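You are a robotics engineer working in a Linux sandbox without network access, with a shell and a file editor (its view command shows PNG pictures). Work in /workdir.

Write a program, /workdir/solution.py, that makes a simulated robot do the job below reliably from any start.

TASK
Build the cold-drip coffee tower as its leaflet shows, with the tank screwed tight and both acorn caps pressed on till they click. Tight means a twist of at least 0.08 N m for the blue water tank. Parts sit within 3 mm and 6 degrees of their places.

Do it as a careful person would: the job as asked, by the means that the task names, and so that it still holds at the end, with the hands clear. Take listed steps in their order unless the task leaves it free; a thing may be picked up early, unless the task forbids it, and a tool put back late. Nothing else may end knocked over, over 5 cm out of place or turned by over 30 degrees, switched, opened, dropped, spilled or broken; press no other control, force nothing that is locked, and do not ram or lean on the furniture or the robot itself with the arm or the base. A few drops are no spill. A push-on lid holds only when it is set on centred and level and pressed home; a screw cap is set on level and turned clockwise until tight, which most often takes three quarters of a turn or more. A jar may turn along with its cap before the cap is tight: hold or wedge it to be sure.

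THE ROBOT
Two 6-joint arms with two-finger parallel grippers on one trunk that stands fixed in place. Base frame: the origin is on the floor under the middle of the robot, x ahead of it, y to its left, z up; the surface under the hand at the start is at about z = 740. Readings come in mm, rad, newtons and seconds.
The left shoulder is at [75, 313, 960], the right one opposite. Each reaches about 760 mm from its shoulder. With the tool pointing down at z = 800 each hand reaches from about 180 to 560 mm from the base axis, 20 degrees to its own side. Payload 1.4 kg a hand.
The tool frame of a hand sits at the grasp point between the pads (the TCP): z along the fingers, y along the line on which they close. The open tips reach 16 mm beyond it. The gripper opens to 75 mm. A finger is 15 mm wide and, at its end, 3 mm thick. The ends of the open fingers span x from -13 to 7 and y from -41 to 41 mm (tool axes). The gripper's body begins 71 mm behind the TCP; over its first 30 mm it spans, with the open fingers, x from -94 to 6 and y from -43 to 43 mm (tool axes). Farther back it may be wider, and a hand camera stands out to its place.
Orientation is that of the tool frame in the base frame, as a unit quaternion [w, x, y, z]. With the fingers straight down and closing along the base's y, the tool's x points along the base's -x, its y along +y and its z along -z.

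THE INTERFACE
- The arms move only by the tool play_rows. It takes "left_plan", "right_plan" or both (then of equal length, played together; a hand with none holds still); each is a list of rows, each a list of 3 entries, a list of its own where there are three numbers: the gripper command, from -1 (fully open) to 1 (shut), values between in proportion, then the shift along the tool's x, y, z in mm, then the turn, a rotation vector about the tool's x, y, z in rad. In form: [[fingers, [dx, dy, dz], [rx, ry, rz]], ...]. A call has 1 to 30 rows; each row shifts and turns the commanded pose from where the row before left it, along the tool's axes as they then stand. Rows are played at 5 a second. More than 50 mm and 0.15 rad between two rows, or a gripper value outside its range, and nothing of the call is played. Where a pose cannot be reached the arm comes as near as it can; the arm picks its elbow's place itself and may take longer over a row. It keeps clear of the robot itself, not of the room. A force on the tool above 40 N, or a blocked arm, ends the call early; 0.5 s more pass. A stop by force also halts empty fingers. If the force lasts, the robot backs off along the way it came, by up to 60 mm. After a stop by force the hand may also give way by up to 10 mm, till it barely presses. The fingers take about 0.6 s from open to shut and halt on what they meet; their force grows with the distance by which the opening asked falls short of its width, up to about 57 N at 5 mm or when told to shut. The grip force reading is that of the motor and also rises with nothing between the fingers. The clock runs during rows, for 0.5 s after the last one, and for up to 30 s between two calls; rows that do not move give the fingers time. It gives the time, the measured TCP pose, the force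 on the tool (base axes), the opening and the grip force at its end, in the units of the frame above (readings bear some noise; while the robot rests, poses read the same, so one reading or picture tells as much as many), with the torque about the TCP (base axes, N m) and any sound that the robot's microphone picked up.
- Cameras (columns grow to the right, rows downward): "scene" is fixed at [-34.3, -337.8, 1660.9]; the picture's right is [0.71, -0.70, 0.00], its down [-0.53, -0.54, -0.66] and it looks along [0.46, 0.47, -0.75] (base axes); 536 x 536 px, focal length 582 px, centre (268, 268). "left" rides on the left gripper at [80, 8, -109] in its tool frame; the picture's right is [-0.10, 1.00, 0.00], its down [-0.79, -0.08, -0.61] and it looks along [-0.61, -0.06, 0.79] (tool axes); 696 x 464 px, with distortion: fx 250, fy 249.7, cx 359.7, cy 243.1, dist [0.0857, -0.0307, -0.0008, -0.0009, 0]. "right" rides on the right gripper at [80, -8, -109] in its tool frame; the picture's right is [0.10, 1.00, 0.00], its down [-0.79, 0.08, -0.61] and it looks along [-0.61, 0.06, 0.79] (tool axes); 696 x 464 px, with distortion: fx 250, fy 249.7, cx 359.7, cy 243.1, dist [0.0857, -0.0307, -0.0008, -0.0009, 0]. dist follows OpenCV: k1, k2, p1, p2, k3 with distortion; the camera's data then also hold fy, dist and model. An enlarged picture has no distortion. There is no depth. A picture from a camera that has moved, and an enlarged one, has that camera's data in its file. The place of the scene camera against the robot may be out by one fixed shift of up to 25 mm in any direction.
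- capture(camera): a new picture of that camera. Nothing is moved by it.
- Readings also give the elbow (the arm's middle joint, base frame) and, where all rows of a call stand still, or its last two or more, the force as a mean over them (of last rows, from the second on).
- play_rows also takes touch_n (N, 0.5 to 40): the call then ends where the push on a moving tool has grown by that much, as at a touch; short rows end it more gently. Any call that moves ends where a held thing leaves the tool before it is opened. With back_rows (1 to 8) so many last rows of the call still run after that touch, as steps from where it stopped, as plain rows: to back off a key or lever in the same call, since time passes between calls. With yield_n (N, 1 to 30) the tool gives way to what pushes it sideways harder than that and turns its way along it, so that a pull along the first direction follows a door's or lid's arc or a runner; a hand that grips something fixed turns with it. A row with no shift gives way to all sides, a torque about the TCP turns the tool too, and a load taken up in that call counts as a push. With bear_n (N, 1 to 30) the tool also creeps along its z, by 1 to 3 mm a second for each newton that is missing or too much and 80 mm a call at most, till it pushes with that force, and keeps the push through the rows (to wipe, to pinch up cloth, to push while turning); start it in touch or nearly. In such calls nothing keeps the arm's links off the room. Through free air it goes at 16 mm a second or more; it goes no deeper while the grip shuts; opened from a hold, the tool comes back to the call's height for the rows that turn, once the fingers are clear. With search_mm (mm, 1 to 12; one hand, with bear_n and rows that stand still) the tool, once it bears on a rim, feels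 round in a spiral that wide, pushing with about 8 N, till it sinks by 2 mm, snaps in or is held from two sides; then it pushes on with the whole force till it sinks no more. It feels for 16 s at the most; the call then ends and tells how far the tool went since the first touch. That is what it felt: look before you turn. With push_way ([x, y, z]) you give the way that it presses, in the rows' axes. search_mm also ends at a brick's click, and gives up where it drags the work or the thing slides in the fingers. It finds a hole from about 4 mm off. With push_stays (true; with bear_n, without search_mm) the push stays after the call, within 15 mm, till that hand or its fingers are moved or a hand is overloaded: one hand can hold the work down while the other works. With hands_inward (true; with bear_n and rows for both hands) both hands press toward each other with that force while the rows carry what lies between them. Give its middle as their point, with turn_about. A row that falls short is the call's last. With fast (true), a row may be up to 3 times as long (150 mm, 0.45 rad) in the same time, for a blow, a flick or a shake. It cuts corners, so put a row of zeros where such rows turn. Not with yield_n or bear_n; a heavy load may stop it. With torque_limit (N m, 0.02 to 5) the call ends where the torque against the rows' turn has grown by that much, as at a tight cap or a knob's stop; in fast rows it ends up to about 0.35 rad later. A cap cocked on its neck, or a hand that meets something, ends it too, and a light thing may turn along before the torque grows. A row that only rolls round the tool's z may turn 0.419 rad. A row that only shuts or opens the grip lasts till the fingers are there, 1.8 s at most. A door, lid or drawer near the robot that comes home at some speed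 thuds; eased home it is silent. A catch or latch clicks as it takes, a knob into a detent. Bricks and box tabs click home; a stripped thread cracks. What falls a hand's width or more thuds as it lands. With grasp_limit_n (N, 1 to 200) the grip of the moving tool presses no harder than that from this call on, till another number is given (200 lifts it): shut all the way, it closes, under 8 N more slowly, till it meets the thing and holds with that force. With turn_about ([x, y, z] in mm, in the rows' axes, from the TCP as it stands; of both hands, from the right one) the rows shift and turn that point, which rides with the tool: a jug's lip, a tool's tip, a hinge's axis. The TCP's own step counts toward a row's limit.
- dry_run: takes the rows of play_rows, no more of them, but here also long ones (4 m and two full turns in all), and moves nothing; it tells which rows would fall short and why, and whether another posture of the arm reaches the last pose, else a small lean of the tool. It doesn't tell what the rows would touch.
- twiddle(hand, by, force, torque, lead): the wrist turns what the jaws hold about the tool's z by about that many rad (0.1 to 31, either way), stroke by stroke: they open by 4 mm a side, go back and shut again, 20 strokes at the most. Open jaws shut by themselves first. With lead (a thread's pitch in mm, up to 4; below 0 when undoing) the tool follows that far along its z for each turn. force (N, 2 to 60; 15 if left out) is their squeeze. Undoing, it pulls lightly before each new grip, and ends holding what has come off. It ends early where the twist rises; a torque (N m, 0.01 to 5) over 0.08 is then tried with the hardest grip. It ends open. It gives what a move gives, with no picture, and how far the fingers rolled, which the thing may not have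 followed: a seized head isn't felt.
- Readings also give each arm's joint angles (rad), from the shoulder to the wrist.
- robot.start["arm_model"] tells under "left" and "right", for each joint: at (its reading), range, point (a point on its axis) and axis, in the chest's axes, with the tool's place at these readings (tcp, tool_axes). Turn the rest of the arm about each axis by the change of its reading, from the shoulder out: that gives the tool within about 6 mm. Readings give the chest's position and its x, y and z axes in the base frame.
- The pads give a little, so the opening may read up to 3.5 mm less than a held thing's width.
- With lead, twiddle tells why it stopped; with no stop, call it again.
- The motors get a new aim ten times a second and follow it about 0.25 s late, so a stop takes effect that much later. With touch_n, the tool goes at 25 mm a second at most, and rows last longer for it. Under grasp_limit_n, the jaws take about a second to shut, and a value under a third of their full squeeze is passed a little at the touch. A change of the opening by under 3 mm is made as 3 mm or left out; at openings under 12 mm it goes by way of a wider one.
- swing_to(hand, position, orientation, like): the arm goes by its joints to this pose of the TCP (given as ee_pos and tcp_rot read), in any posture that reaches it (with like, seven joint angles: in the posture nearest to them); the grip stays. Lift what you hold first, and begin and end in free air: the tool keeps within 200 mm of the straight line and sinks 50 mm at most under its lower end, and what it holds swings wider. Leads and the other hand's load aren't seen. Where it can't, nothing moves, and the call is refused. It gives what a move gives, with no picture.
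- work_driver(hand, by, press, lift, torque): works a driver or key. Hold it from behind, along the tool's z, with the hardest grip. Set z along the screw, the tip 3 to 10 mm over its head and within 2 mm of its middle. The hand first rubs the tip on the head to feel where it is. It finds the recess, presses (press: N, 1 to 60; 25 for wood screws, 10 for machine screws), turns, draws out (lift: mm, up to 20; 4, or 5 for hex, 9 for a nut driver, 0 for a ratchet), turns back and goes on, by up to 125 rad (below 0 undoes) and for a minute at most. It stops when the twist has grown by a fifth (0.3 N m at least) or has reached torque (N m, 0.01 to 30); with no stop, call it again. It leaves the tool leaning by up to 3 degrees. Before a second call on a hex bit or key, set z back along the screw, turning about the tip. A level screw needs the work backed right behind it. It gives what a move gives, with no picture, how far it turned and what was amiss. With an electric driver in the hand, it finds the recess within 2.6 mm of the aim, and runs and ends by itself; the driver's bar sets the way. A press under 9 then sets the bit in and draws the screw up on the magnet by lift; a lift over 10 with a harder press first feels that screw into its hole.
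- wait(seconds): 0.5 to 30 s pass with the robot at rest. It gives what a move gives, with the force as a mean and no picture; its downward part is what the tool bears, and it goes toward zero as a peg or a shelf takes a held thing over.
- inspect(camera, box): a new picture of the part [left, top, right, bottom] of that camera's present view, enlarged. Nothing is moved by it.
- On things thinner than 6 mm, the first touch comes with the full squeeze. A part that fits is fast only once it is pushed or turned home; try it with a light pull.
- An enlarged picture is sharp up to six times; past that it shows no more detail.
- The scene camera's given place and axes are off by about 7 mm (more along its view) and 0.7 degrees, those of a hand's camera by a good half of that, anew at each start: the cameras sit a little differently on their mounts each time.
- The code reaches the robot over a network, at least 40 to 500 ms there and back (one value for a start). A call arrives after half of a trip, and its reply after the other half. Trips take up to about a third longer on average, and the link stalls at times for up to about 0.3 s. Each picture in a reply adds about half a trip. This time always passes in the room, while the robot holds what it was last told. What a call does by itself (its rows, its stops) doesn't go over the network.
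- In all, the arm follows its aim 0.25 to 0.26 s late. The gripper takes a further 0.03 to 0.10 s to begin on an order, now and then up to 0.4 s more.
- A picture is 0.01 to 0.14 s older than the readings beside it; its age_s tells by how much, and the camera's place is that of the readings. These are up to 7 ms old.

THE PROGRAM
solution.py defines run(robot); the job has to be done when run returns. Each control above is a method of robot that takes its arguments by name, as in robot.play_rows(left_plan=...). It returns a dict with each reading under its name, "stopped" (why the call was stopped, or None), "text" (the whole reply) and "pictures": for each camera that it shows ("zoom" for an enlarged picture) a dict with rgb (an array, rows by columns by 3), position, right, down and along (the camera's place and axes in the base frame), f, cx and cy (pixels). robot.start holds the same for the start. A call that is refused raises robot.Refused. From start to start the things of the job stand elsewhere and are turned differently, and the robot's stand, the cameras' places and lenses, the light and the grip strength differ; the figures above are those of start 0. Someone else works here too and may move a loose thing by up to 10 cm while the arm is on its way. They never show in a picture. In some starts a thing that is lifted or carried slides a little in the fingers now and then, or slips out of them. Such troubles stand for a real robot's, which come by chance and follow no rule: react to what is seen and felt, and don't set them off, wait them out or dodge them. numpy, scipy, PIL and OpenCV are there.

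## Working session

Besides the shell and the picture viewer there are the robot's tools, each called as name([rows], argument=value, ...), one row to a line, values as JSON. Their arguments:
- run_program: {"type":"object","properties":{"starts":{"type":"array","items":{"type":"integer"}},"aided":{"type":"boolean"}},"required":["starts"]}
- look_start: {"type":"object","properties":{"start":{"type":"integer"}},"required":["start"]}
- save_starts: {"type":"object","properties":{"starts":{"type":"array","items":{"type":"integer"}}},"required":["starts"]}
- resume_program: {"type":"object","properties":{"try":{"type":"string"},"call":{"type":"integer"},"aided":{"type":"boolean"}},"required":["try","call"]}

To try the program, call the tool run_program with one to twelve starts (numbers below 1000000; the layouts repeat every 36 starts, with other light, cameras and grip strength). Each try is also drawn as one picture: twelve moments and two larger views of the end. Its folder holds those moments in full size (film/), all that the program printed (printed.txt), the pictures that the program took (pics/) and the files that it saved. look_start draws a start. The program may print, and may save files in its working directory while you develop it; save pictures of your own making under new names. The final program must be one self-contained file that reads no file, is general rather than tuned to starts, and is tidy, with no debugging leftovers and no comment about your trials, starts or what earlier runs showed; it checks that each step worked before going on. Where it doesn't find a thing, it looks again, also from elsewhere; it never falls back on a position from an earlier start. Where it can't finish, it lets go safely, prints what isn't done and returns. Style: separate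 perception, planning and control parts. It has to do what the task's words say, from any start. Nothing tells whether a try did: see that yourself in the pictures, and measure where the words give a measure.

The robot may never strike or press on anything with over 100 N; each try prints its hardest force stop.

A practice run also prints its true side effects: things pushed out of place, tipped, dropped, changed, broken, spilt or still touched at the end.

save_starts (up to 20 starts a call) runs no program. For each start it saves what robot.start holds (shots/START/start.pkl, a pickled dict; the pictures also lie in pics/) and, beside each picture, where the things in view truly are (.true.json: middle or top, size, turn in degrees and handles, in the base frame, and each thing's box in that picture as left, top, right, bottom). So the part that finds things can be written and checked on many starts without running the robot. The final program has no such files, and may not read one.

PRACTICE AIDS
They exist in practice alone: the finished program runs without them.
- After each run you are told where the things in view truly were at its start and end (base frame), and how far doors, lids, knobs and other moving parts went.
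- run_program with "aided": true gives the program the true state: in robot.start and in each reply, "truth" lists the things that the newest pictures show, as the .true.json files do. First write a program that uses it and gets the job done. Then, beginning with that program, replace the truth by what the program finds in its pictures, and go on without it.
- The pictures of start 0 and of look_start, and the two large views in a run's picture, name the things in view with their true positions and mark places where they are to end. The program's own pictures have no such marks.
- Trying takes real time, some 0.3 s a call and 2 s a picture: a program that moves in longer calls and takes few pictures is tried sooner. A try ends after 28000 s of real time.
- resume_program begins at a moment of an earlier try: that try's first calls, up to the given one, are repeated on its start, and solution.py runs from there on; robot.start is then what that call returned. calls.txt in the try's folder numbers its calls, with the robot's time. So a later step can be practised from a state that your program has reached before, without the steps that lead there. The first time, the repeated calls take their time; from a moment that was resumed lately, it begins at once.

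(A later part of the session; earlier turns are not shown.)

```bash
cd /workdir && cat src/60_control.py src/30_kit.py | head -300
```

```text
# ======================================================================================
# Control: the joints are springs with friction, so the command has to lead the wanted pose
# ======================================================================================

CLICKS, POP = {"snap", "click"}, "pop"  # what is heard when a cap goes home, and when it comes off


class Arm:
    """Moves one hand by rows, and keeps track of the joint angles that it is commanded to."""
    STIFFNESS = np.array([80.0, 80.0, 80.0, 10.0, 10.0, 10.0]) * 1000
    FRICTION_LAG = np.array([4.0, 12.0, 7.0, 7.0, 4.0, 4.0]) / 1000
    BRISK, GENTLE, CREEP = 36.0, 12.0, 4.0  # mm a row
    GAIN = 0.45  # the share of a miss that one call corrects
    STRIDE = 2.5  # a step down
    STALL, STALL_IN_AIR = 11.0, 25.0  # how far the command may go down while the tool stands still
    TURN_WEIGHT = 2.5  # what a turn of the tool counts against a turn of a joint
    MM_PER_RAD = 300.0
    MOST_ROWS = 30

    def __init__(self, robot, hand, hands, sounds):
        self.robot, self.hand, self.hands, self.sounds = robot, hand, hands, sounds
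        self.command, self.jaws, self.in_step, self.trim = hand.joints, -1.0, True, np.zeros(6)

    def call(self, control, **arguments):
        try:
            reply = getattr(self.robot, control)(**arguments)
        except self.robot.Refused as refusal:
            raise Setback(f"the {self.hand.name} arm refused a move: {refusal}") from refusal
        for hand in self.hands:
            hand.read(reply)
        self.sounds.update(sound for sound in (*CLICKS, POP) if sound in str(reply.get("heard")))
        return reply

    def steps(self, route):
        """The tool's steps, in its own axes, between sets of joint angles."""
        tools = [forward(self.hand.name, joints) for joints in route]
        return [inverse(first) @ last for first, last in zip(tools, tools[1:])]

    def play(self, commands, **options):
        """Plays a row for each set of joint angles; a call that ends early leaves the command where the arm is."""
        name, commands = self.hand.name, np.clip(commands, JOINT_LOW + 0.005, JOINT_HIGH - 0.005)
        for start in range(0, len(commands), self.MOST_ROWS):
            some = commands[start:start + self.MOST_ROWS]
            rows = [[self.jaws, step[:3, 3].tolist(), rotvec(step).tolist()] for step in self.steps([self.command, *some])]
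            reply = self.call("play_rows", **{f"{name}_plan": rows}, **options)
            self.command = some[-1]
            if reply["stopped"] or "out of reach" in reply["text"]:
                self.command, self.in_step = self.hand.joints, False
                raise Setback(f"the {name} arm stopped: {reply['stopped'] or 'out of reach'}")

    def follow(self, route, pace):
        """Goes through sets of joint angles, easing in and out."""
        route = np.vstack([np.linspace(first, last, 8) for first, last in zip([self.command, *route], route)])
        lengths = [max(norm(step[:3, 3]), self.MM_PER_RAD * norm(rotvec(step))) for step in self.steps(route)]
        marks = np.r_[0, np.cumsum(np.add(lengths, 1e-6))]
        count = int(marks[-1] / pace) + 3
        strides = np.minimum(np.minimum(np.arange(count), np.arange(count)[::-1]) + 1, 3)
        reached = np.cumsum(strides) / strides.sum() * marks[-1]
        self.play(np.array([np.interp(reached, marks, angles) for angles in route.T]).T)

    def regain_step(self):
        """Makes the command known again after a call has ended early; the hand has to be in free air."""
        if not self.in_step:
            tool = forward(self.hand.name, self.hand.joints)
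            self.command, self.in_step = self.hand.joints, True
            self.call("swing_to", hand=self.hand.name, position=tool[:3, 3].tolist(),
                      orientation=np.roll(Rotation.from_matrix(tool[:3, :3]).as_quat(), 1).tolist(),
                      like=np.insert(self.hand.joints, 2, 0).tolist())

    def trace(self, tools, pace):
        """Goes through poses, leading each joint by its friction and by what it has lately fallen short."""
        route = np.array([self.hand.joints_for(tool)[0] for tool in tools])
        self.follow(route + self.trim + self.FRICTION_LAG * np.tanh(np.gradient(route, axis=0) * len(route) / 0.005), pace)
        self.trim = self.trim + 0.15 * np.clip(route[-1] - self.hand.joints, -0.012, 0.012)

    def slide(self, tool, pace=GENTLE):
        """Goes in a straight line to a pose."""
        self.trace([blend(self.hand.pose, tool, share) for share in np.linspace(0, 1, 6)], pace)

    def jacobian(self, point):
        """How a point that rides with the tool moves with the joints."""
        twists = self.hand.joint_twists()
        return twists[:3] + np.cross(twists[3:].T, apply(self.hand.pose, point)).T

    def correction(self, shift, point, tool):
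        """A small change of the joints that shifts a point on the tool, while the tool turns toward a pose."""
        rows = np.vstack([self.jacobian(point), self.TURN_WEIGHT * self.hand.joint_twists()[3:]])
        wanted = np.r_[shift, self.TURN_WEIGHT * self.GAIN * rotvec(tool @ inverse(self.hand.pose))]
        return np.linalg.solve(rows.T @ rows + np.eye(6), rows.T @ wanted)

    def nudge(self, shift, point, tool):
        self.play([self.command + self.correction(shift, point, tool)])

    def bear(self, push, point, tool):
        """Pushes down harder by some newtons at a point on the tool, and keeps it over where a pose has it."""
        lead = -push * self.jacobian(point)[2] / self.STIFFNESS
        self.follow([self.command + lead + self.correction(self.GAIN * self.miss(tool, point) * LEVEL, point, tool)], self.GENTLE)

    def turn(self, angle, point, tool):
        """Turns the tool on from a pose about the upright through a point on it, and gives the new pose."""
        goal = turned(tool, angle * UP, apply(tool, point))
        step = self.hand.joints_for(goal)[0] - self.hand.joints_for(tool)[0]
        self.follow([self.command + step + self.correction(self.GAIN * self.miss(tool, point) * LEVEL, point, tool)], self.BRISK)
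        return goal

    def miss(self, tool, point):
        """The way from a point on the tool to where a pose has it."""
        return apply(tool, point) - apply(self.hand.pose, point)

    def steer(self, tool, point, across, high, tries=14):
        """Brings a point on the tool to where a pose has it, within tolerances across and in height."""
        self.slide(tool)
        for _ in range(tries):
            miss = self.miss(tool, point)
            if norm(miss[:2]) < across and abs(miss[2]) < high:
                return True
            self.nudge(miss * (0.6, 0.6, 0.9), point, tool)
        return False

    def lower(self, tool, point, mouth):
        """Lowers a point on the tool to where a pose has it, most closely on line at the height of a mouth.

        Where something holds it up, it stops and takes the push off again. Tells whether it got there.
        """
        lowest, behind = np.inf, 0.0
        for _ in range(50):
            miss, height = self.miss(tool, point), apply(self.hand.pose, point)[2] - mouth
            if miss[2] > -0.5:
                return True
            if height < lowest - 1.2:
                lowest, behind = height, 0.0
            if behind > (self.STALL if height < 2 else self.STALL_IN_AIR):
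                break
            stride = self.STRIDE * (norm(miss[:2]) < 0.9 + 0.3 * abs(height))
            self.nudge(self.GAIN * miss * LEVEL - stride * UP, point, tool)
            behind += stride
        self.nudge(behind * UP, point, tool)
        return False

    def ease(self):
        """Takes all push and twist off the tool."""
        self.follow([self.hand.joints], self.GENTLE)

    def rise(self):
        """Lifts the tool a little by the shoulder alone, so that it can't dip on the way."""
        self.play([self.command - [0, 1.8 * self.FRICTION_LAG[1], 0, 0, 0, 0]])

    def twist(self):
        """The clockwise twist (N m) about the upright that the last joint puts out, its own friction included."""
        lead = self.command[5] - self.hand.joints[5]
        return -self.STIFFNESS[5] / 1000 * lead / self.hand.joint_twists()[5, 5]

    def grips(self, width):
        return -4.5 < self.hand.opening - width < 2.5 and self.hand.squeeze > 4

    def open(self, width):
        self.jaws = 1 - 2 * width / FULL_OPENING
        self.play([self.command], grasp_limit_n=200)

    def shut(self, squeeze):
        self.jaws = 1.0
        self.play([self.command] * 2, grasp_limit_n=squeeze)


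# ======================================================================================
# The kit and the hands
# ======================================================================================

POST_X = 64.0
PLAY = 0.6
JAW_GAP = 7.0
DOME_CENTRE = 11.3
DOME = [(8.45 * np.cos(angle), DOME_CENTRE + 8.45 * np.sin(angle)) for angle in np.arange(0, 90, 15) * DEG]
SHAPES = {
    "base": Plate(179, 99.5, 26, 7.7, [(-POST_X, 6.4, 16, False), (POST_X, 6.4, 16, False), (0, 28.3, 16, False)]),
    "round-hole shelf": Plate(159.5, 57.5, 10, 4.5,
                              [(-POST_X, 5.6, 10, False), (POST_X, 5.6, 10, False), (0, 24.5, 10, False)]),
    "square-hole shelf": Plate(159.5, 47.5, 10, 4.5,
                               [(-POST_X, 5.6, 10, False), (POST_X, 5.6, 10, False), (0, 9.5, 10, True)]),
    "rack": Plate(230, 52, 22, 4.4),
    "block": Plate(160, 55, 40, 4),
    "cork pad": Lathe([(0, 0), (25.9, 0), (27.4, 1.5), (27.4, 7.8), (26.2, 9), (0, 9)], [3]),
    "carafe": Lathe([(0, 0), (24.8, 0), (27.25, 2.6), (27.25, 42), (21, 54), (21, 60), (18.2, 60), (18.2, 54),
                     (24.45, 41.3), (24.45, 4), (0, 4)], [5, 6], clear=True),
    "funnel": Lathe([(4.9, 0), (16, 0), (17.4, 1.4), (17.4, 8), (23, 8), (23, 20), (4.9, 8)], [5, 6]),
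    "two-pin post": Lathe([(0, 0), (3.8, 0), (5, 1.2), (5, 14), (9, 14), (9, 98), (5, 98), (5, 120.8), (3.8, 122),
                           (0, 122)], [5, 7]),
    "collar": Lathe([(21.45, 0), (22.7, 0), (23.9, 1.2), (23.9, 7), (28, 7), (28, 15), (22.55, 15), (21.45, 11.5)],
                    [5, 6]),
    "cup": Lathe([(0, 0), (18.8, 0), (20.8, 2), (20.8, 24), (26, 24), (26, 60), (23.1, 60), (23.1, 27), (18, 27),
                  (18, 4), (0, 4)], [5, 6], clear=True),
    "filter": Lathe([(0, 0), (16.3, 0), (17.3, 1), (17.3, 3), (2.5, 3), (2.5, 36), (6, 36), (6, 49), (5, 50), (0, 50)],
                    [3, 7]),
    "dish": Lathe([(5.9, 0), (21.3, 0), (22.5, 1.3), (22.5, 6), (26, 6), (26, 15), (23.35, 15), (22.2, 8.8), (5.9, 7)],
                  [5, 6, 8]),
    "socket post": Lathe([(0, 0), (9, 0), (9, 86), (5, 86), (5, 103.8), (3.8, 105), (0, 105)], [2, 4]),
    "acorn cap": Lathe([(0, 0), (8.45, 0), *DOME, (0, 19.75)], [2]),
    "valve": Keyed([(0, 0), (1.5, 0), (3.5, 9), (3.5, 31), (14, 31), (14, 46), (9.5, 46), (9.5, 33), (0, 33)],
                   [5, 6], 8.9, 11, 31),
    "tank": Lathe([(0, 0), (9, 0), (9, 10), (28.05, 10), (28.05, 60.7), (25.2, 60.7), (25.2, 14), (0, 14)], [4, 5],
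                  clear=True),
    "lid": Lathe([(0, 0), (23.1, 0), (24.6, 1.5), (24.6, 6), (28, 6), (28, 10), (27, 11), (7, 11), (7, 22.5),
                  (5.5, 24), (0, 24)], [5, 8]),
}

RACKED = [("two-pin post", 90, 8), ("two-pin post", 30, 8), ("socket post", -30, 6), ("socket post", -90, 6)]
TRAY = [cuboid((-58, 58), (-80, 80), (0, 4)), cuboid((-47, -37), (-80, 80), (0, 12)), cuboid((37, 47), (-80, 80), (0, 12))]
CORK_STAND = Lathe([(0, 0), (25, 0), (25, 12), (0, 12)])


class Part(NamedTuple):
    host: str  # the part of the tower that takes it
    seat: float  # the height of its foot over its host's foot
    width: float  # what it measures between the jaws
    tips: tuple  # heights over its foot at which the fingertips may end, the best first
    squeeze: float
    period: float = 0.0  # the turn that brings it onto itself; 0 if it is round
    rim: float = -np.inf  # the height over its seated foot at which the fingertips would meet the tower
    lead: float = 0.0  # how far it goes into its host before the fit gets close
    proud: float = 0.0  # how far it may stand above its seat till it is pressed or screwed home
    gap: float = JAW_GAP  # how far each open jaw stands off it

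    @property
    def depth(self):
        """How far above its seat it is clear of its host."""
        return SHAPES[self.host].height - self.seat

    @property
    def entry(self):
        """How far above its seat it has to be centred."""
        return self.depth - self.lead


PARTS = {
    "cork pad": Part("base", 10, 54.8, (4.5,), 20, rim=16),
    "carafe": Part("base", 19, 54.5, (24,), 20),
    "funnel": Part("carafe", 52, 46, (10,), 20),
    "two-pin post": Part("base", 12, 18, (68, 76), 30),
    "round-hole shelf": Part("two-pin post", 98, 57.5, (-2, -5, 2), 35, np.pi),
    "collar": Part("round-hole shelf", 3, 56, (9.5,), 25, rim=7),
    "cup": Part("collar", -9, 52, (40,), 20),
    "filter": Part("cup", 4, 12, (39,), 20, lead=33, gap=4),
    "dish": Part("cup", 54, 52, (8,), 20, rim=6),
    "socket post": Part("two-pin post", 108, 18, (56, 64), 30),
    "square-hole shelf": Part("socket post", 86, 47.5, (-2, -5, 2), 35, np.pi),
    "acorn cap": Part("socket post", 96, 16.9, (4,), 55, rim=0, proud=1.5),
    "valve": Part("square-hole shelf", -21, 28, (34,), 30, np.pi / 2, rim=31, lead=9),
    "tank": Part("valve", 37.5, 56.1, (38,), 15, proud=4.5),
    "lid": Part("tank", 54.7, 14, (13.5,), 25),
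}
POSTS = ("two-pin post", "socket post")
PAIRED = (*POSTS, "acorn cap")
BURIED = ("cork pad", "filter")
# The leaflet's steps: each part, and the end of the tower that it goes to (0 for the middle).
BASE = ("base", 0)
STEPS = [(name, end) for name in PARTS for end in ((1, -1) if name in PAIRED else (0,))]

# A finger in tool axes, with y counted outward from its pad.
FINGER_END = [(7, 0, 16), (7, 3, 16), (-5, 0, 16), (-5, 3, 16), (-19, 0, 0), (-19, 5, 0),
              (7, 0, -11), (7, 7, -11), (-27, 0, -11), (-27, 7, -11)]
FINGER_ROOT = [(7, 0, -11), (7, 7, -11), (-27, 0, -11), (-27, 7, -11), (7, 23.5, -50), (-90, 23.5, -53), (-90, 4, -53),
               (7, 4.5, -66), (7, 23.5, -66), (-93, 4.5, -66), (-93, 23.5, -66)]
FINGERS = {side: [Convex(np.multiply(FINGER_END, [1, side, 1]), 5), Convex(np.multiply(FINGER_ROOT, [1, side, 1]), 11)]
           for side in (-1, 1)}
PALM = [cuboid((-94, 7), (-45, 45), (-92, -62)), cuboid((-76, -12), (-32, 32), (-200, -92), 20),
        cuboid((-12, 80), (-12, 12), (-135, -117))]
LINKS = [cuboid((-45, 310), (-45, 45), (-45, 45), 45), cuboid((-35, 285), (-35, 35), (-35, 70), 30),
         cuboid((-35, 105), (-36, 36), (-40, 40), 25)]
PINCH = np.array([2.0, 0.0, 14.0])
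CAMERA_CASE = cuboid((-21, 21), (-17, 17), (-28, -0.5))
# The edges that the left camera sees on its own open gripper; the right one is its mirror image.
GRIPPER_EDGES = [[(7, 40.7, 13.3), (7, 44.7, -9.6)], [(7, -40.6, 13.3), (7, -44.6, -9.6)],
                 [(7, 46.8, -15.3), (7, 60.1, -47.3)], [(7, -46.7, -15.3), (7, -60.1, -47.3)],
                 [(7, 8, -62.4), (7, 25, -62.4)], [(7, 34, -67.3), (7, 57, -67.3)], [(7, -44, -61), (7, -59, -61)]]
```

```bash
cd /workdir && cat src/50_planning.py src/44_scene.py | head -420
```

```text
# ======================================================================================
# Planning: grips, postures and paths that keep clear of the scene
# ======================================================================================

STANDOFF, LIFT, HOVER = 55.0, 50.0, 22.0


def backed_off(tool, distance=STANDOFF):
    return tool @ pose((0, 0, -distance))


def open_width(thing):
    return min(PARTS[thing.name].width + 2 * PARTS[thing.name].gap, FULL_OPENING)


def tip_height(name, grip):
    """How high over a part's foot the fingertips end with a grip on it."""
    return min(apply(grip, FINGERS[side][0].skin + (0, side * PARTS[name].width / 2, 0))[:, 2].min() for side in FINGERS)


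def drop_height(name, grip):
    """How far above its seat a part has to be let go because the fingers can't follow it."""
    return max(PARTS[name].rim + 1 - tip_height(name, grip), 0.0)


class Station(NamedTuple):
    """A place at which a thing is taken or let go."""
    frame: np.ndarray
    rise: float  # how far the thing goes straight up from there
    period: float = 0.0  # the thing may be turned there by multiples of this; 0 if any turn will do
    in_tower: bool = False


class Planner:
    """Plans for one hand in the scene as it stands; bodies to ignore are no obstacles."""
    LEAST_ROOM = 0.05
    WIDE_BERTH, ARM_MARGIN = 25.0, 35.0
    RAISED = np.array([-0.1, 1.35, 0.9])

    def __init__(self, scene, hand, ignore=()):
        self.scene, self.hand = scene, hand
        self.load = [apply(inverse(hand.pose) @ thing.pose, thing.shape.skin)
                     for thing in scene.held_by(hand) if thing not in ignore]
        self.obstacles = scene.fixtures + [(thing.shape, thing.pose) for thing in scene.things
                                           if thing.parent is not hand and thing not in ignore]
        other = scene.hands[OTHER[hand.name]]
        if other not in ignore:
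            self.avoid(other)

    def avoid(self, hand, margin=ARM_MARGIN):
        self.obstacles += [(Padded(shape, margin), frame) for shape, frame in hand.solids()]

    def skin(self, joints, opening=None):
        """Points all over the arm and its load."""
        hand = self.hand.at(joints, opening)
        return np.vstack([apply(frame, shape.skin) for shape, frame in hand.solids()]
                         + [apply(hand.pose, points) for points in self.load])

    def gaps(self, points, extra=()):
        """How far each point is from the nearest obstacle, up to a wide berth."""
        gaps = np.full(len(points), self.WIDE_BERTH)
        low, high = points.min(axis=0), points.max(axis=0)
        for shape, frame in [*self.obstacles, *extra]:
            centre = apply(frame, (shape.low + shape.high) / 2)
            half = np.abs(frame[:3, :3]) @ (shape.high - shape.low) / 2 + self.WIDE_BERTH
            if np.all(centre + half > low) and np.all(centre - half < high):
                near = np.nonzero(np.all(np.abs(points - centre) < half, axis=1))[0]
                gaps[near] = np.minimum(gaps[near], shape.distance(apply(inverse(frame), points[near])))
        return gaps

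    def is_roomy(self, joints):
        return self.gaps(self.skin(joints)).min() >= self.WIDE_BERTH

    def strain(self, tools):
        """What it costs the arm to take all these poses; infinite if it can't."""
        joints, rooms = zip(*map(self.hand.joints_for, tools))
        if min(rooms) < self.LEAST_ROOM:
            return np.inf
        return 60 * max(0.22 - min(rooms), 0) ** 2 + 0.6 * (joints[0][4] - np.pi / 2) ** 2 + 0.25 * joints[0][5] ** 2

    def crowding(self, tool, opening, extra):
        """What it costs that the open hand comes near other things on its way to a pose; infinite if it touches."""
        cost = 0.0
        for distance in (0, STANDOFF / 2, STANDOFF):
            points = self.skin(self.hand.joints_for(backed_off(tool, distance))[0], opening)
            wanted = np.clip(0.13 * (norm(points - apply(tool, PINCH)) - opening / 2), 1.5, 20)
            share = np.min(self.gaps(points, extra) / wanted)
            if share < 0.3:
                return np.inf
            cost = max(cost, 8 * max(1 - share, 0) ** 2)
        return cost

    def best_turn(self, thing, grip, station):
        """The cost and the tool's pose for the turn of a thing at a station that suits a grip best."""
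        top = station.frame[:3, 3] + station.rise * UP
        frame = shifted(station.frame, station.in_tower * (drop_height(thing.name, grip) + 1) * UP)
        extra = [] if thing.parent is self.hand else [(thing.shape, frame)]
        turns = np.arange(0, 6.28, station.period or 12 * DEG)
        tools = np.array([frame @ pose(turn=angle * UP) @ grip for angle in turns])
        tools = tools[solve_joints(self.hand.name, tools)[1] > -0.15]
        strains = [self.strain([tool, shifted(tool, top - frame[:3, 3]), backed_off(tool)]) for tool in tools]
        best = (np.inf, None)
        for index in np.argsort(strains):
            if strains[index] < best[0]:
                cost = strains[index] + self.crowding(tools[index], open_width(thing), extra)
                best = min(best, (cost, tools[index]), key=lambda option: option[0])
        return best

    def best_grip(self, thing, destination=None):
        """The tool's pose for taking a thing so that it can be brought to a station; None if there is none."""
        best = (np.inf, None)
        for cost, grip in sorted(grips_for(thing.name), key=lambda option: option[0]):
            if cost < best[0]:
                taking, tool = self.best_turn(thing, grip, Station(thing.pose, LIFT, PARTS[thing.name].period))
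                cost += taking
                if destination and cost < best[0]:
                    cost += self.best_turn(thing, grip, destination)[0]
                best = min(best, (cost, tool), key=lambda option: option[0])
        return best[1]

    def free_spots(self, thing):
        """Stations on the table with room around them for a thing, the roomiest and nearest to the left arm first."""
        spots = np.array(list(itertools.product(range(360, 600, 20), range(-140, 640, 20), [TABLE_Z + 8.0])))
        room = np.min([shape.distance(apply(inverse(frame), spots)) for shape, frame in self.obstacles[1:]], axis=0)
        room -= thing.shape.radius
        merits = np.minimum(room, 40) - 0.1 * norm(spots - SHOULDER["left"]) - 0.1 * norm(spots - thing.position)
        return [Station(pose(spots[index] - 8 * UP), LIFT) for index in np.argsort(-merits) if room[index] > 12]

    def hook(self, shelf, pull):
        """The pose in which the shut fingertips reach into a shelf's middle hole to draw it along; None if there is none."""
        best = (np.inf, None)
        for tilt, swing in itertools.product(np.arange(20, 56, 5) * DEG, np.arange(-30, 31, 10) * DEG):
            tool = tool_pose(shelf.position + 3 * UP, tilt, bearing(self.hand.name, shelf.position) + swing) @ pose((-5, 0, -16))
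            cost = self.strain([tool, shifted(tool, 30 * UP), shifted(tool, pull)]) + tilt ** 2
            if cost < best[0]:
                cost += sum(self.crowding(shifted(tool, share * pull), 0, []) for share in (0, 0.5, 1))
                best = min(best, (cost, tool), key=lambda option: option[0])
        return best[1]

    def swing(self, thing, way):
        """How far the hand can circle a thing that it holds, counter-clockwise (way 1) or clockwise (-1)."""
        angle = 0.0
        while abs(angle) < 100 * DEG:
            tool = turned(self.hand.pose, (angle + way * 5 * DEG) * UP, thing.position)
            if self.strain([tool, backed_off(tool, 30)]) > 2 or self.crowding(tool, open_width(thing), []) > 1:
                break
            angle += way * 5 * DEG
        return angle

    def path(self, goal):
        """The shortest of some ways by raised postures to the goal's joints that keeps its distance."""
        ends = (self.hand.joints, goal)
        tips = [forward(self.hand.name, joints)[:3, 3] for joints in ends]
        slack = [self.gaps(self.skin(joints)).min() for joints in ends]

        @functools.cache
        def margin(first, last):
            least = np.inf
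            for joints in np.linspace(first, last, int(travel(np.subtract(last, first)) / 25) + 2):
                tip = forward(self.hand.name, joints)[:3, 3]
                wanted = min(self.WIDE_BERTH, *(0.7 * gap - 1 + 0.15 * norm(tip - end) for gap, end in zip(slack, tips)))
                least = min(least, self.gaps(self.skin(joints)).min() - wanted)
                if least < -10:
                    break
            return least

        def detours(joints):
            raised = np.r_[joints[0], self.RAISED, joints[4:]]
            return ([joints + share * (raised - joints) for share in (0, 0.25, 0.55, 1)]
                    + [joints - [0, angle, 0, 0, 0, 0] for angle in (0.1, 0.22, 0.4)])

        routes = [[ends[0], first, last, goal] for first, last in itertools.product(*map(detours, ends))]
        best = (-10.0, None)
        for route in sorted(routes, key=lambda route: sum(map(travel, np.diff(route, axis=0)))):
            least = min(margin(tuple(first), tuple(last)) for first, last in zip(route, route[1:]))
            best = max(best, (least, route[1:]), key=lambda option: option[0])
            if least >= 0:
                break
        return best[1]

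    def watch_post(self, points, screens, other_eye):
        """The joints from which this hand's camera best sees the points, across the sight of another eye."""
        centre, options = points.mean(axis=0), []
        for swing, dip, distance in itertools.product(np.arange(-60, 61, 15) * DEG, np.array([15, 28, 40]) * DEG, (270, 340, 430)):
            heading = bearing(self.hand.name, centre) + swing
            eye = centre - distance * tool_pose(centre, np.pi / 2 - dip, heading)[:3, 2]
            tool = tool_pose(eye, 57 * DEG - dip, heading) @ pose(-self.hand.mount[:3, 3])
            alike = unit(eye - centre) @ unit(other_eye - centre)
            cost = self.strain([tool]) + 3 * alike ** 2 + distance / 300 - dip
            if np.isfinite(cost):
                options.append((cost + 4 * hidden(points, eye, screens).mean(), self.hand.joints_for(tool)[0]))
        options.sort(key=lambda option: option[0])
        return next((joints for _, joints in options if self.is_roomy(joints)), None)


def grips_for(name):
    """Ways to hold a part: what each costs, and the tool's pose in the part's frame.

    The jaws close level, but a board may also be pinched by two opposite edges, with the hand leaning across it.
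    """
    part, board = PARTS[name], isinstance(SHAPES[name], Plate)
    tilts = np.arange(-45, 46, 15) if board else np.arange(10, 81, 5)
    leans = np.array([0, -7, 7, -13, 13] if board else [0]) * DEG
    headings = np.arange(0, part.period, 15 * DEG) if part.period and not board else [0.0]
    for tilt, lean, heading, (rank, tips) in itertools.product(tilts * DEG, leans, headings, enumerate(part.tips)):
        grip = pose(turn=(lean, 0, 0)) @ tool_pose((0, 0, 0), tilt, heading) @ pose(-PINCH)
        lowest = min(apply(grip, FINGERS[side][0].skin + (0, side * part.width / 2, 0))[:, 2].min() for side in FINGERS)
        if bool(lean) == (tips < -3):
            yield 1.5 * tilt ** 2 + 3 * abs(lean) + 0.3 * rank, shifted(grip, (tips - lowest) * UP)


class Setback(Exception):
    """A step didn't come out as planned."""


class Lost(Setback):
    """A thing isn't where it was taken to be."""

    def __init__(self, thing):
        super().__init__(f"the {thing.name} isn't where it should be")
        self.thing = thing


class Scene:
    """What is known of the table: the things of the kit, the tower so far and the fixed surroundings."""
    # For each thing that can be found by itself: its foot's height over the table, and the support that proves it.
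    FINDABLE = {"base": (0, 0.5), "round-hole shelf": (12, 0.55), "square-hole shelf": (12, 0.6), "rack": (0, 0.5),
                "block": (0, 0.45), "cork pad": (12, 0.33), "carafe": (0, 0.35), "funnel": (0, 0.45), "collar": (0, 0.45),
                "cup": (0, 0.32), "filter": (0, 0.35), "dish": (0, 0.4), "valve": (9, 0.4), "tank": (30, 0.35),
                "lid": (0, 0.42), "acorn cap": (0, 0.42)}
    WALL_Y = 700.0

    def __init__(self, hands):
        self.hands, self.things, self.tower, self.tray = hands, [], {}, None
        self.fixtures = [(cuboid((200, 1200), (-900, 900), (600, TABLE_Z), 500), np.eye(4)),
                         (cuboid((-500, 1200), (self.WALL_Y, 900), (0, 2000), 500), np.eye(4))]

    def named(self, name):
        return [thing for thing in self.things if thing.name == name]

    def loose(self, name):
        return [thing for thing in self.named(name) if thing not in self.tower.values()]

    def held_by(self, hand):
        return [thing for thing in self.things if thing.parent is hand]

    def screens(self):
        """All that a camera can't see through."""
        solids = [(thing.shape, thing.pose) for thing in self.things if not thing.shape.clear]
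        return solids + [solid for hand in self.hands.values() for solid in hand.solids()]

    def stand(self, thing, frame, doubt=2.0):
        """Notes that a thing stands upright at a pose, with a doubt (mm, degrees) as to where on the table."""
        thing.settle(upright(frame), (doubt, doubt, 0.5, 0, 0, doubt * isinstance(thing.shape, Plate)))
        if thing not in self.things:
            self.things.append(thing)

    def forget(self, thing):
        self.things = [other for other in self.things if other is not thing]
        self.tower = {step: part for step, part in self.tower.items() if part is not thing}

    def seat(self, name, end):
        """Where a part belongs, and the part of the tower that takes it."""
        part = PARTS[name]
        hosts = [(host, at) for (kind, at), host in self.tower.items() if kind == part.host and at * end >= 0]
        mouths = [apply(host.pose, (0 if at else end * POST_X, 0, part.seat + part.entry)) for host, at in hosts]
        along = mouths[0] - mouths[1] if len(hosts) == 2 else hosts[0][0].pose[:3, 0]
        return pose(np.mean(mouths, axis=0) - part.entry * UP, np.arctan2(along[1], along[0]) * UP), hosts[0][0]

    def straighten(self):
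        """Expects the tower to stand plumb where its base was last seen, with each part within the play of its seat."""
        for step, thing in self.tower.items():
            if thing.name == "base":
                self.stand(thing, shifted(thing.pose, (TABLE_Z - thing.position[2]) * UP))
            else:
                (seat, host), part = self.seat(*step), PARTS[thing.name]
                height = np.clip(thing.position[2] - seat[2, 3], 0, part.proud)
                spread = (PLAY, PLAY, 1.0 if part.proud else 0.4, 0.5, 0.5, 0.7 * bool(part.period))
                thing.settle(shifted(seat, height * UP), spread, host)

    def place_camera(self, view):
        """Finds the play of a view's arm from the known things in it."""
        screens = [(thing.shape, thing.pose) for thing in self.things if not thing.shape.clear]
        Fit([view.hand]).add([view], self.things, screens + view.hand.solids(), search=True)

    def examine(self, views, name, frame, doubt):
        """Fits an upright thing near a pose to the views; gives its support and its pose."""
        body = Body(name, SHAPES[name])
        body.settle(frame, (doubt, doubt, 0.5, 0, 0, 2 * isinstance(body.shape, Plate)))
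        others = [thing for thing in self.things if thing.name != name or norm(thing.position - body.position) > 10]
        screens = [(thing.shape, thing.pose) for thing in [body, *others] if not thing.shape.clear]
        fit = Fit([body])
        for view in views:
            fit.add([view], [body], view.hand.solids() + screens)
        fit.refine((4, 3, 2))
        support = fit.support(body)
        body.deviation[2] = 0
        return support, body.pose

    def sightings(self, finder, name, rigour):
        """The poses in which the finder's views show a thing of a kind on its holder or on the table, the surest first."""
        holder, proof = self.FINDABLE[name]
        for foot in sorted({holder, 0}, reverse=True):
            frames = finder.propose(SHAPES[name], TABLE_Z + foot, 8 if name == "acorn cap" else 3)
            found = sorted((self.examine(finder.views, name, frame, 3) for frame in frames), key=lambda option: -option[0])
            if found[0][0] > rigour * proof:
                return [frame for support, frame in found if support > rigour * proof]
        return []

    def posts_in_rack(self, views, name):
        """The poses of the racked posts of a kind; two of a kind share an end, the one that the views bear out."""
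        options = [(0, [])]
        for rack, way in itertools.product(self.named("rack"), (1, -1)):
            posts = [(kind, *self.examine(views, kind, rack.pose @ pose((way * along, 0, foot)), 1.5))
                     for kind, along, foot in RACKED]
            options.append((sum(support for _, support, _ in posts),
                            [frame for kind, support, frame in posts if kind == name and support > 0.4]))
        return max(options, key=lambda option: option[0])[1]

    def missing(self):
        return [name for name in [*self.FINDABLE, *POSTS] if len(self.named(name)) < 1 + (name in PAIRED)]

    def take_stock(self, views, rigour=1.0):
        """Looks in the views for all that is missing of the kit, asking for a share of the usual proof."""
        finder = Finder(views, (250, -340), (850, 730))
        for name in self.missing():
            for frame in self.posts_in_rack(views, name) if name in POSTS else self.sightings(finder, name, rigour):
                if name in self.missing() and all(norm(frame[:3, 3] - thing.position) > 10 for thing in self.things):
                    self.stand(Body(name, SHAPES[name]), frame)

    def add_holders(self):
        """Adds what the cork and the shelves lie on, and turns the valve's hidden square as its block is turned."""
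        cork, lower, upper, valve, block = (self.named(name)[0] for name in (
            "cork pad", "round-hole shelf", "square-hole shelf", "valve", "block"))
        self.tray = pose([*(lower.position + upper.position)[:2] / 2, TABLE_Z], lower.pose[:3, :3])
        self.fixtures += [(piece, self.tray) for piece in TRAY] + [(CORK_STAND, pose([*cork.position[:2], TABLE_Z]))]
        self.stand(valve, pose(valve.position, block.pose[:3, :3]))

    def found_tower(self):
        """Makes the base the tower's first part, with its end 1 to the left."""
        base = self.named("base")[0]
        self.stand(base, pose(base.position, yaw_of(base.pose) % np.pi * UP))
        self.tower = {BASE: base, **self.tower}
        self.straighten()

    def add_leaflet(self, spots):
        """Adds the leaflet as a slab: the leaning plane that holds the most spots of texture behind the kit."""
        spots = spots[np.all((spots > (600, -60, TABLE_Z + 30)) & (spots < (1050, self.WALL_Y - 40, 1050)), axis=1)]
        triples = spots[np.random.default_rng(0).integers(len(spots), size=(500, 3))]
        normals = unit(np.cross(triples[:, 1] - triples[:, 0], triples[:, 2] - triples[:, 0]))
        on_plane = np.abs(np.einsum("nmi,ni->nm", spots - triples[:, :1], normals)) < 5
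        spots = spots[on_plane[np.argmax(on_plane.sum(axis=1) * (np.abs(normals[:, 0]) > 0.6))]]
        normal = np.linalg.svd(spots - spots.mean(axis=0), full_matrices=False)[2][2]
        normal *= np.sign(normal[0])
        level = unit(np.cross(UP, normal))
        frame = pose(spots.mean(axis=0), np.c_[normal, level, np.cross(normal, level)])
        low, high = np.percentile(apply(inverse(frame), spots), (0.5, 99.5), axis=0)
        self.fixtures.append((cuboid((0, 60), (low[1] - 40, high[1] + 40), (-300, high[2] + 60), 500), frame))


class Eyes:
    """Takes pictures with the hand cameras and brings the scene into line with them."""

    def __init__(self, robot, scene):
        self.robot, self.scene = robot, scene

    def view(self, hand, box):
        return View(self.robot.inspect(camera=hand.name, box=box)["pictures"]["zoom"], hand)

    def close_up(self, hand, points):
        """An enlarged view that takes in the points."""
        lens = self.robot.start["pictures"][hand.name]
        size = np.array(lens["rgb"].shape[1::-1])
        local = apply(inverse(hand.pose @ hand.mount), points)
        pixels = local[:, :2] / np.maximum(local[:, 2:], 20) * lens["f"] + (lens["cx"], lens["cy"])
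        margin = 22 * lens["f"] / np.median(norm(local))
        half = size / 2 * np.clip(np.max((np.ptp(pixels, axis=0) + 2 * margin) / size), 1 / 5.5, 1)
        centre = np.clip((pixels.min(axis=0) + pixels.max(axis=0)) / 2, half, size - half)
        return self.view(hand, np.rint([*(centre - half), *(centre + half)]).astype(int).tolist())

    def look(self, hands, points, groups):
        """Fits groups of bodies to close-ups of the points, beginning with the camera that gives the better fit."""
        views = [self.close_up(hand, points) for hand in hands]
        fit = Fit(list(dict.fromkeys([*hands, *(link for group in groups for body in group for link in body.lineage())])))
        before, results = fit.state(), []
        for order in itertools.permutations(views[::-1]):
            fit.restore(before)
            fit.seek(order, groups, self.scene.screens)
            supports = [fit.support(*group, view=view) for group in groups for view in views]
            results.append((sum(supports), fit.state()))
            if min(supports) > 0.7:
                break
        fit.restore(max(results, key=lambda result: result[0])[1])
        return fit
```

```bash
cd /workdir && cat src/10_geometry.py src/20_shapes.py | head -400
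```

```text
"""Builds the cold-drip coffee tower with two soft arms and their hand cameras.

The file runs from the ground up: geometry, shapes, perception, planning, control, the job.
Lengths are in mm, angles in rad, forces in N; poses are 4 x 4 matrices in the base frame.
"""
import copy
import functools
import itertools
from typing import NamedTuple

import cv2
import numpy as np
from scipy.linalg import block_diag
from scipy.sparse import coo_matrix
from scipy.sparse.csgraph import connected_components
from scipy.spatial import ConvexHull
from scipy.spatial.transform import Rotation

# ======================================================================================
# Geometry and kinematics
# ======================================================================================

DEG = np.pi / 180
UP = np.array([0.0, 0.0, 1.0])
LEVEL = np.array([1.0, 1.0, 0.0])
TABLE_Z = 740.0
HANDS = ("left", "right")
SIDE = {"left": 1, "right": -1}
OTHER = {"left": "right", "right": "left"}
SHOULDER = {hand: np.array([60.0, 300.0 * side, 960.0]) for hand, side in SIDE.items()}
SHOULDER_OUT, UPPER_ARM, FOREARM, FOREARM_RISE, WRIST_LINK = 20.0, 264.0, 245.0, 60.0, 74.05
FOREARM_SPAN, STRAIGHT_ELBOW = np.hypot(FOREARM, FOREARM_RISE), np.arctan2(FOREARM_RISE, FOREARM)
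WRIST_TO_TCP = np.array([44.0, 0.0, 166.3])
TOOL_AXES = np.array([[0.0, 0.0, 1.0], [0.0, 1.0, 0.0], [-1.0, 0.0, 0.0]])
JOINT_LOW = np.array([-2.583, -1.535, 0.035, -1.535, 0.035, -2.059])
JOINT_HIGH = np.array([3.019, 2.059, 3.054, 1.535, 3.106, 2.059])
FULL_OPENING = 75.0


def rot(vector):
    return cv2.Rodrigues(np.asarray(vector, float))[0]


def rotvec(matrix):
    return Rotation.from_matrix(matrix[:3, :3]).as_rotvec()


def pose(position=(0, 0, 0), turn=(0, 0, 0)):
    """A pose from a position and a rotation vector or matrix."""
    result = np.eye(4)
    result[:3, :3] = turn if np.ndim(turn) == 2 else rot(turn)
    result[:3, 3] = position
    return result


def inverse(frame):
    return pose(-frame[:3, 3] @ frame[:3, :3], frame[:3, :3].T)


def apply(frame, points):
    return np.asarray(points) @ frame[:3, :3].T + frame[:3, 3]


def shifted(frame, shift):
    return pose(frame[:3, 3] + shift, frame[:3, :3])


def turned(frame, turn, centre):
    """The frame turned by a rotation vector about a point, both in base axes."""
    return pose(centre, turn) @ shifted(frame, -np.asarray(centre))


def blend(first, last, share):
    step = inverse(first) @ last
    return first @ pose(step[:3, 3] * share, rotvec(step) * share)


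def norm(vectors):
    return np.sqrt(np.sum(np.square(vectors), axis=-1))


def unit(vectors):
    return vectors / (norm(vectors)[..., None] + 1e-12)


def wrapped(angle, period=2 * np.pi):
    return (angle + period / 2) % period - period / 2


def yaw_of(frame):
    return np.arctan2(frame[1, 0], frame[0, 0])


def tilt_of(frame):
    return np.arccos(np.clip(frame[2, 2], -1, 1))


def upright(frame):
    """The frame set upright by the shortest turn."""
    return turned(frame, unit(np.cross(frame[:3, 2], UP)) * tilt_of(frame), frame[:3, 3])


def adjoint(frame):
    """Maps a small shift and turn in the frame's own axes to a twist about the base origin."""
    result = np.zeros((6, 6))
    result[:3, :3] = result[3:, 3:] = frame[:3, :3]
    result[:3, 3:] = np.cross(frame[:3, 3], frame[:3, :3].T).T
    return result


def tool_pose(position, tilt, heading, roll=0.0):
    """The tool leaning by tilt from straight down toward heading; at no roll the jaws are level."""
    return pose(position, rot(heading * UP) @ rot([0, np.pi - tilt, 0]) @ rot(roll * UP))


def bearing(hand, point):
    return np.arctan2(point[1] - SHOULDER[hand][1], point[0] - SHOULDER[hand][0])


def chain(hand, joints):
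    """The tool's pose, and a point and the axis of each of the six joints."""
    side = SIDE[hand]
    plane = rot(-side * joints[0] * UP)
    upper, fore, wrist = (plane @ rot([0, pitch, 0]) for pitch in np.cumsum(joints[1:4]) - np.pi / 2)
    links = [SHOULDER[hand], plane[:, 0] * SHOULDER_OUT, upper[:, 0] * UPPER_ARM,
             fore @ [FOREARM, 0, FOREARM_RISE], wrist[:, 0] * WRIST_LINK, np.zeros(3)]
    points = np.cumsum(links, axis=0)
    tool = wrist @ rot(side * (joints[4] - np.pi / 2) * UP) @ rot([-side * joints[5], 0, 0]) @ TOOL_AXES
    axes = np.array([-side * UP, plane[:, 1], plane[:, 1], plane[:, 1], side * wrist[:, 2], -side * tool[:, 2]])
    return pose(points[5] + tool @ WRIST_TO_TCP, tool), points, axes


def forward(hand, joints):
    return chain(hand, joints)[0]


def solve_joints(hand, tools):
    """Joint angles for one tool pose or a stack of them, and how far (rad) they stay from any limit."""
    side = SIDE[hand]
    axes = tools[..., :3, :3]
    x, y, z = np.moveaxis(tools[..., :3, 3] - axes @ WRIST_TO_TCP - SHOULDER[hand], -1, 0)
    yaw = np.arctan2(y, x)
    axes = axes @ TOOL_AXES.T
    cos, sin = np.cos(yaw)[..., None], np.sin(yaw)[..., None]
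    ahead = cos * axes[..., 0, :] + sin * axes[..., 1, :]
    across = cos * axes[..., 1, :] - sin * axes[..., 0, :]
    pitch = np.arctan2(-axes[..., 2, 0], ahead[..., 0]) + np.pi / 2
    out = np.hypot(x, y) - SHOULDER_OUT - WRIST_LINK * np.sin(pitch)
    high = z - WRIST_LINK * np.cos(pitch)
    stretch = (out ** 2 + high ** 2 - UPPER_ARM ** 2 - FOREARM_SPAN ** 2) / (2 * UPPER_ARM * FOREARM_SPAN)
    bend = np.arccos(np.clip(stretch, -1, 1))
    shoulder = np.arctan2(out, high) - np.arctan2(np.sin(bend), UPPER_ARM / FOREARM_SPAN + np.cos(bend))
    elbow = bend + STRAIGHT_ELBOW
    joints = np.stack([-side * yaw, shoulder, elbow, pitch - shoulder - elbow,
                       np.pi / 2 + side * np.arcsin(np.clip(across[..., 0], -1, 1)),
                       side * np.arctan2(across[..., 2], across[..., 1])], axis=-1)
    room = np.minimum(joints - JOINT_LOW, JOINT_HIGH - joints).min(axis=-1)
    return joints, np.minimum(room, np.where(stretch < 1, bend / 4, 1 - stretch))


def travel(step):
    """About how far (mm) a change of the joint angles moves the hand's fastest point."""
    return norm(step * np.array([500, 450, 350, 250, 220, 200]))


# ======================================================================================
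# Shapes: each gives a signed distance and the edges that a camera sees on it
# ======================================================================================

def circle(radius, height, step, centre=(0, 0), start=0.0, sweep=2 * np.pi):
    """Rows of point and tangent along a level arc."""
    count = max(int(radius * sweep / step), int(2 * sweep))
    angle = start + (np.arange(count) + 0.5) * sweep / count
    cos, sin, zero = np.cos(angle), np.sin(angle), np.zeros(count)
    return np.c_[centre[0] + radius * cos, centre[1] + radius * sin, zero + height, -sin, cos, zero]


def segment(first, last, step):
    """Rows of point and tangent along a straight line."""
    span = np.subtract(last, first)
    count = max(int(norm(span) / step), 1)
    share = (np.arange(count)[:, None] + 0.5) / count
    return np.c_[first + share * span, np.tile(unit(span), (count, 1))]


def box_distance(*excesses):
    excess = np.stack(excesses, axis=-1)
    return norm(np.maximum(excess, 0)) + np.minimum(excess.max(axis=-1), 0)


class Lathe:
    """A solid of revolution about z; the profile lists (radius, height) counter-clockwise.

    The rims are those corners of the profile that stand out when it is seen from above.
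    """
    CELL = 0.25

    def __init__(self, profile, rims=(), clear=False):
        self.profile, self.rims, self.clear = np.array(profile, float), rims, clear
        self.radius, self.height = self.profile.max(axis=0)
        self.low = np.array([-self.radius, -self.radius, 0])
        self.high = np.array([self.radius, self.radius, self.height])
        spans = np.roll(self.profile, -1, axis=0) - self.profile
        self.normals = unit(np.c_[spans[:, 1], -spans[:, 0]])
        stations = [corner + share * span for corner, span in zip(self.profile, spans)
                    for share in np.arange(0, 1, 10 / norm(span))]
        self.skin = np.vstack([circle(radius, height, 10)[:, :3] for radius, height in stations if radius > 0])
        grid = np.stack(np.meshgrid(np.arange(0, self.radius + 1, self.CELL),
                                    np.arange(0, self.height + 1, self.CELL), indexing="ij"), axis=-1) + 1e-6
        self.table = np.full(grid.shape[:2], np.inf)
        inside = np.zeros(grid.shape[:2], bool)
        for corner, span in zip(self.profile, spans):
            offset = grid - corner
            if corner[0] > 0 or span[0] > 0:
                share = np.clip(offset @ span / (span @ span), 0, 1)
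                self.table = np.minimum(self.table, norm(offset - share[..., None] * span))
            if span[1]:
                share = offset[..., 1] / span[1]
                inside ^= (share > 0) & (share < 1) & (offset[..., 0] < share * span[0])
        self.table[inside] *= -1

    def distance(self, points):
        radius, height = np.hypot(points[..., 0], points[..., 1]), points[..., 2]
        near_radius, near_height = np.minimum(radius, self.radius), np.clip(height, 0, self.height)
        inner = self.table[np.rint(near_radius / self.CELL).astype(int), np.rint(near_height / self.CELL).astype(int)]
        outer = np.hypot(radius - near_radius, height - near_height)
        return np.where(outer > 0, np.hypot(outer, inner), inner)

    def top_edges(self, step):
        return np.vstack([circle(*self.profile[index], step) for index in self.rims])

    def edges(self, eye, step):
        eye_radius, eye_angle = np.hypot(eye[0], eye[1]) + 1e-9, np.arctan2(eye[1], eye[0])
        rows = []
        for index, (radius, height) in enumerate(self.profile):
            before, after = self.normals[index - 1], self.normals[index]
            end = self.profile[(index + 1) % len(self.profile)]
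            if radius > 0:
                ring = circle(radius, height, step)
                sight = np.c_[ring[:, :2] @ eye[:2] / radius - radius, eye[2] - ring[:, 2]]
                faces = (sight @ before > 0).astype(int) + (sight @ after > 0)
                crease = before @ after < (0.8 if max(before[1], after[1]) > 0.99 else 0.6)
                rows.append(ring[(faces == 1) | ((faces == 2) & crease)])
            if after[0] > 0.05:
                cos = (radius - after[1] * (eye[2] - height) / after[0]) / eye_radius
                for angle in eye_angle + np.arccos(cos) * np.array([-1, 1]) if abs(cos) < 1 else ():
                    out = np.array([np.cos(angle), np.sin(angle), 0])
                    rows.append(segment(radius * out + height * UP, end[0] * out + end[1] * UP, step))
        return np.vstack(rows)


class Plate:
    """A board with rounded corners; holes lie along x as (x, half width, depth, is square)."""
    clear = False

    def __init__(self, length, width, height, corner, holes=()):
        self.height, self.corner, self.holes = height, corner, holes
        self.high = np.array([length / 2, width / 2, height])
        self.low = self.high * [-1, -1, 0]
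        self.radius = norm(self.high[:2])
        self.skin = np.vstack([self.rim(0.0, 10), self.rim(height, 10)])[:, :3]

    def distance(self, points):
        x, y, z = np.moveaxis(points, -1, 0)
        inner = self.high[:2] - self.corner
        rim = box_distance(np.abs(x) - inner[0], np.abs(y) - inner[1]) - self.corner
        result = box_distance(rim, np.abs(z - self.height / 2) - self.height / 2)
        for centre, half, depth, square in self.holes:
            wall = half - (np.maximum(np.abs(x - centre), np.abs(y)) if square else np.hypot(x - centre, y))
            result = np.maximum(result, wall if depth >= self.height else np.minimum(wall, z - self.height + depth))
        return result

    def rim(self, height, step):
        rows = []
        centres = (self.high[:2] - self.corner) * np.array([[1, 1], [-1, 1], [-1, -1], [1, -1]])
        for quarter, centre in enumerate(centres):
            angle = quarter * np.pi / 2
            out = self.corner * np.array([np.cos(angle), np.sin(angle)])
            rows.append(circle(self.corner, height, step, centre, angle, np.pi / 2))
            rows.append(segment([*(centres[quarter - 1] + out), height], [*(centre + out), height], step))
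        return np.vstack(rows)

    def top_edges(self, step):
        rows = [self.rim(self.height, 1.5 * step)]
        for centre, half, _, square in self.holes:
            if square:
                corners = [[centre + x * half, y * half, self.height] for x, y in ((1, 1), (-1, 1), (-1, -1), (1, -1))]
                rows += [segment(corners[k - 1], corners[k], step) for k in range(4)]
            else:
                rows.append(circle(half, self.height, step, (centre, 0)))
        return np.vstack(rows)

    def edges(self, eye, step):
        foot = self.rim(0.0, 3 * step)
        facing = np.sum(np.cross(foot[:, 3:], UP) * (eye - foot[:, :3]), axis=1) > 0
        return np.vstack([self.top_edges(step), foot[facing]])


class Convex:
    """The convex hull of some corners, with points strewn over its skin."""
    clear = False

    def __init__(self, corners, step=9.0):
        corners = np.array(corners, float)
        hull = ConvexHull(corners)
        self.low, self.high = corners.min(axis=0), corners.max(axis=0)
        self.planes = np.unique(hull.equations.round(6), axis=0)
        shares = np.array([(a, b, 24 - a - b) for a in range(25) for b in range(25 - a)]) / 24
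        points = np.vstack([corners, *(shares @ corners[hull.simplices])])
        self.skin = points[np.unique(np.rint(points / step), axis=0, return_index=True)[1]]
        self.skin = np.unique(np.vstack([corners, self.skin]), axis=0)

    def distance(self, points):
        return (points @ self.planes[:, :3].T + self.planes[:, 3]).max(axis=-1)


def cuboid(xs, ys, zs, step=12.0):
    return Convex(list(itertools.product(xs, ys, zs)), step)


class Padded:
    """A shape grown by a margin."""

    def __init__(self, shape, margin):
        self.shape, self.margin, self.low, self.high = shape, margin, shape.low - margin, shape.high + margin

    def distance(self, points):
        return self.shape.distance(points) - self.margin


class Wire:
    """Bare lines, each given by its corners."""

    def __init__(self, lines):
        self.lines = lines

    def edges(self, _eye, step):
        return np.vstack([segment(first, last, step) for line in self.lines for first, last in zip(line, line[1:])])


class Keyed(Lathe):
    """A solid of revolution with a square shank of some half width between two heights."""

    def __init__(self, profile, rims, half, low, high):
        super().__init__(profile, rims)
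        self.shank = cuboid((-half, half), (-half, half), (low, high))
        corners = [(half, half), (-half, half), (-half, -half), (half, -half)]
        self.wire = Wire([[(*corners[k - 1], low), (*corners[k], low), (*corners[k], high)] for k in range(4)])

    def distance(self, points):
        return np.minimum(super().distance(points), self.shank.distance(points))

    def edges(self, eye, step):
        return np.vstack([super().edges(eye, step), self.wire.edges(eye, step)])


def hidden(points, eye, solids):
    """Which points are screened from the eye by any of the (shape, pose) solids."""
    result = np.zeros(len(points), bool)
    for shape, frame in solids:
        local = inverse(frame)
        start = apply(local, points)
        ray = apply(local, eye) - start
        length = norm(ray)
        ray = ray / length[:, None] + 1e-9
        bounds = np.sort([(shape.low - start) / ray, (shape.high - start) / ray], axis=0)
        at, leave = np.maximum(bounds[0].max(axis=1), 0.8), np.minimum(bounds[1].min(axis=1), length)
        live = np.nonzero((at < leave) & ~result)[0]
        while len(live):
            gap = shape.distance(start[live] + at[live, None] * ray[live])
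            result[live[gap < -0.2]] = True
            at[live] += np.maximum(gap, 1.2)
            live = live[(gap >= -0.2) & (at[live] < leave[live])]
    return result
```

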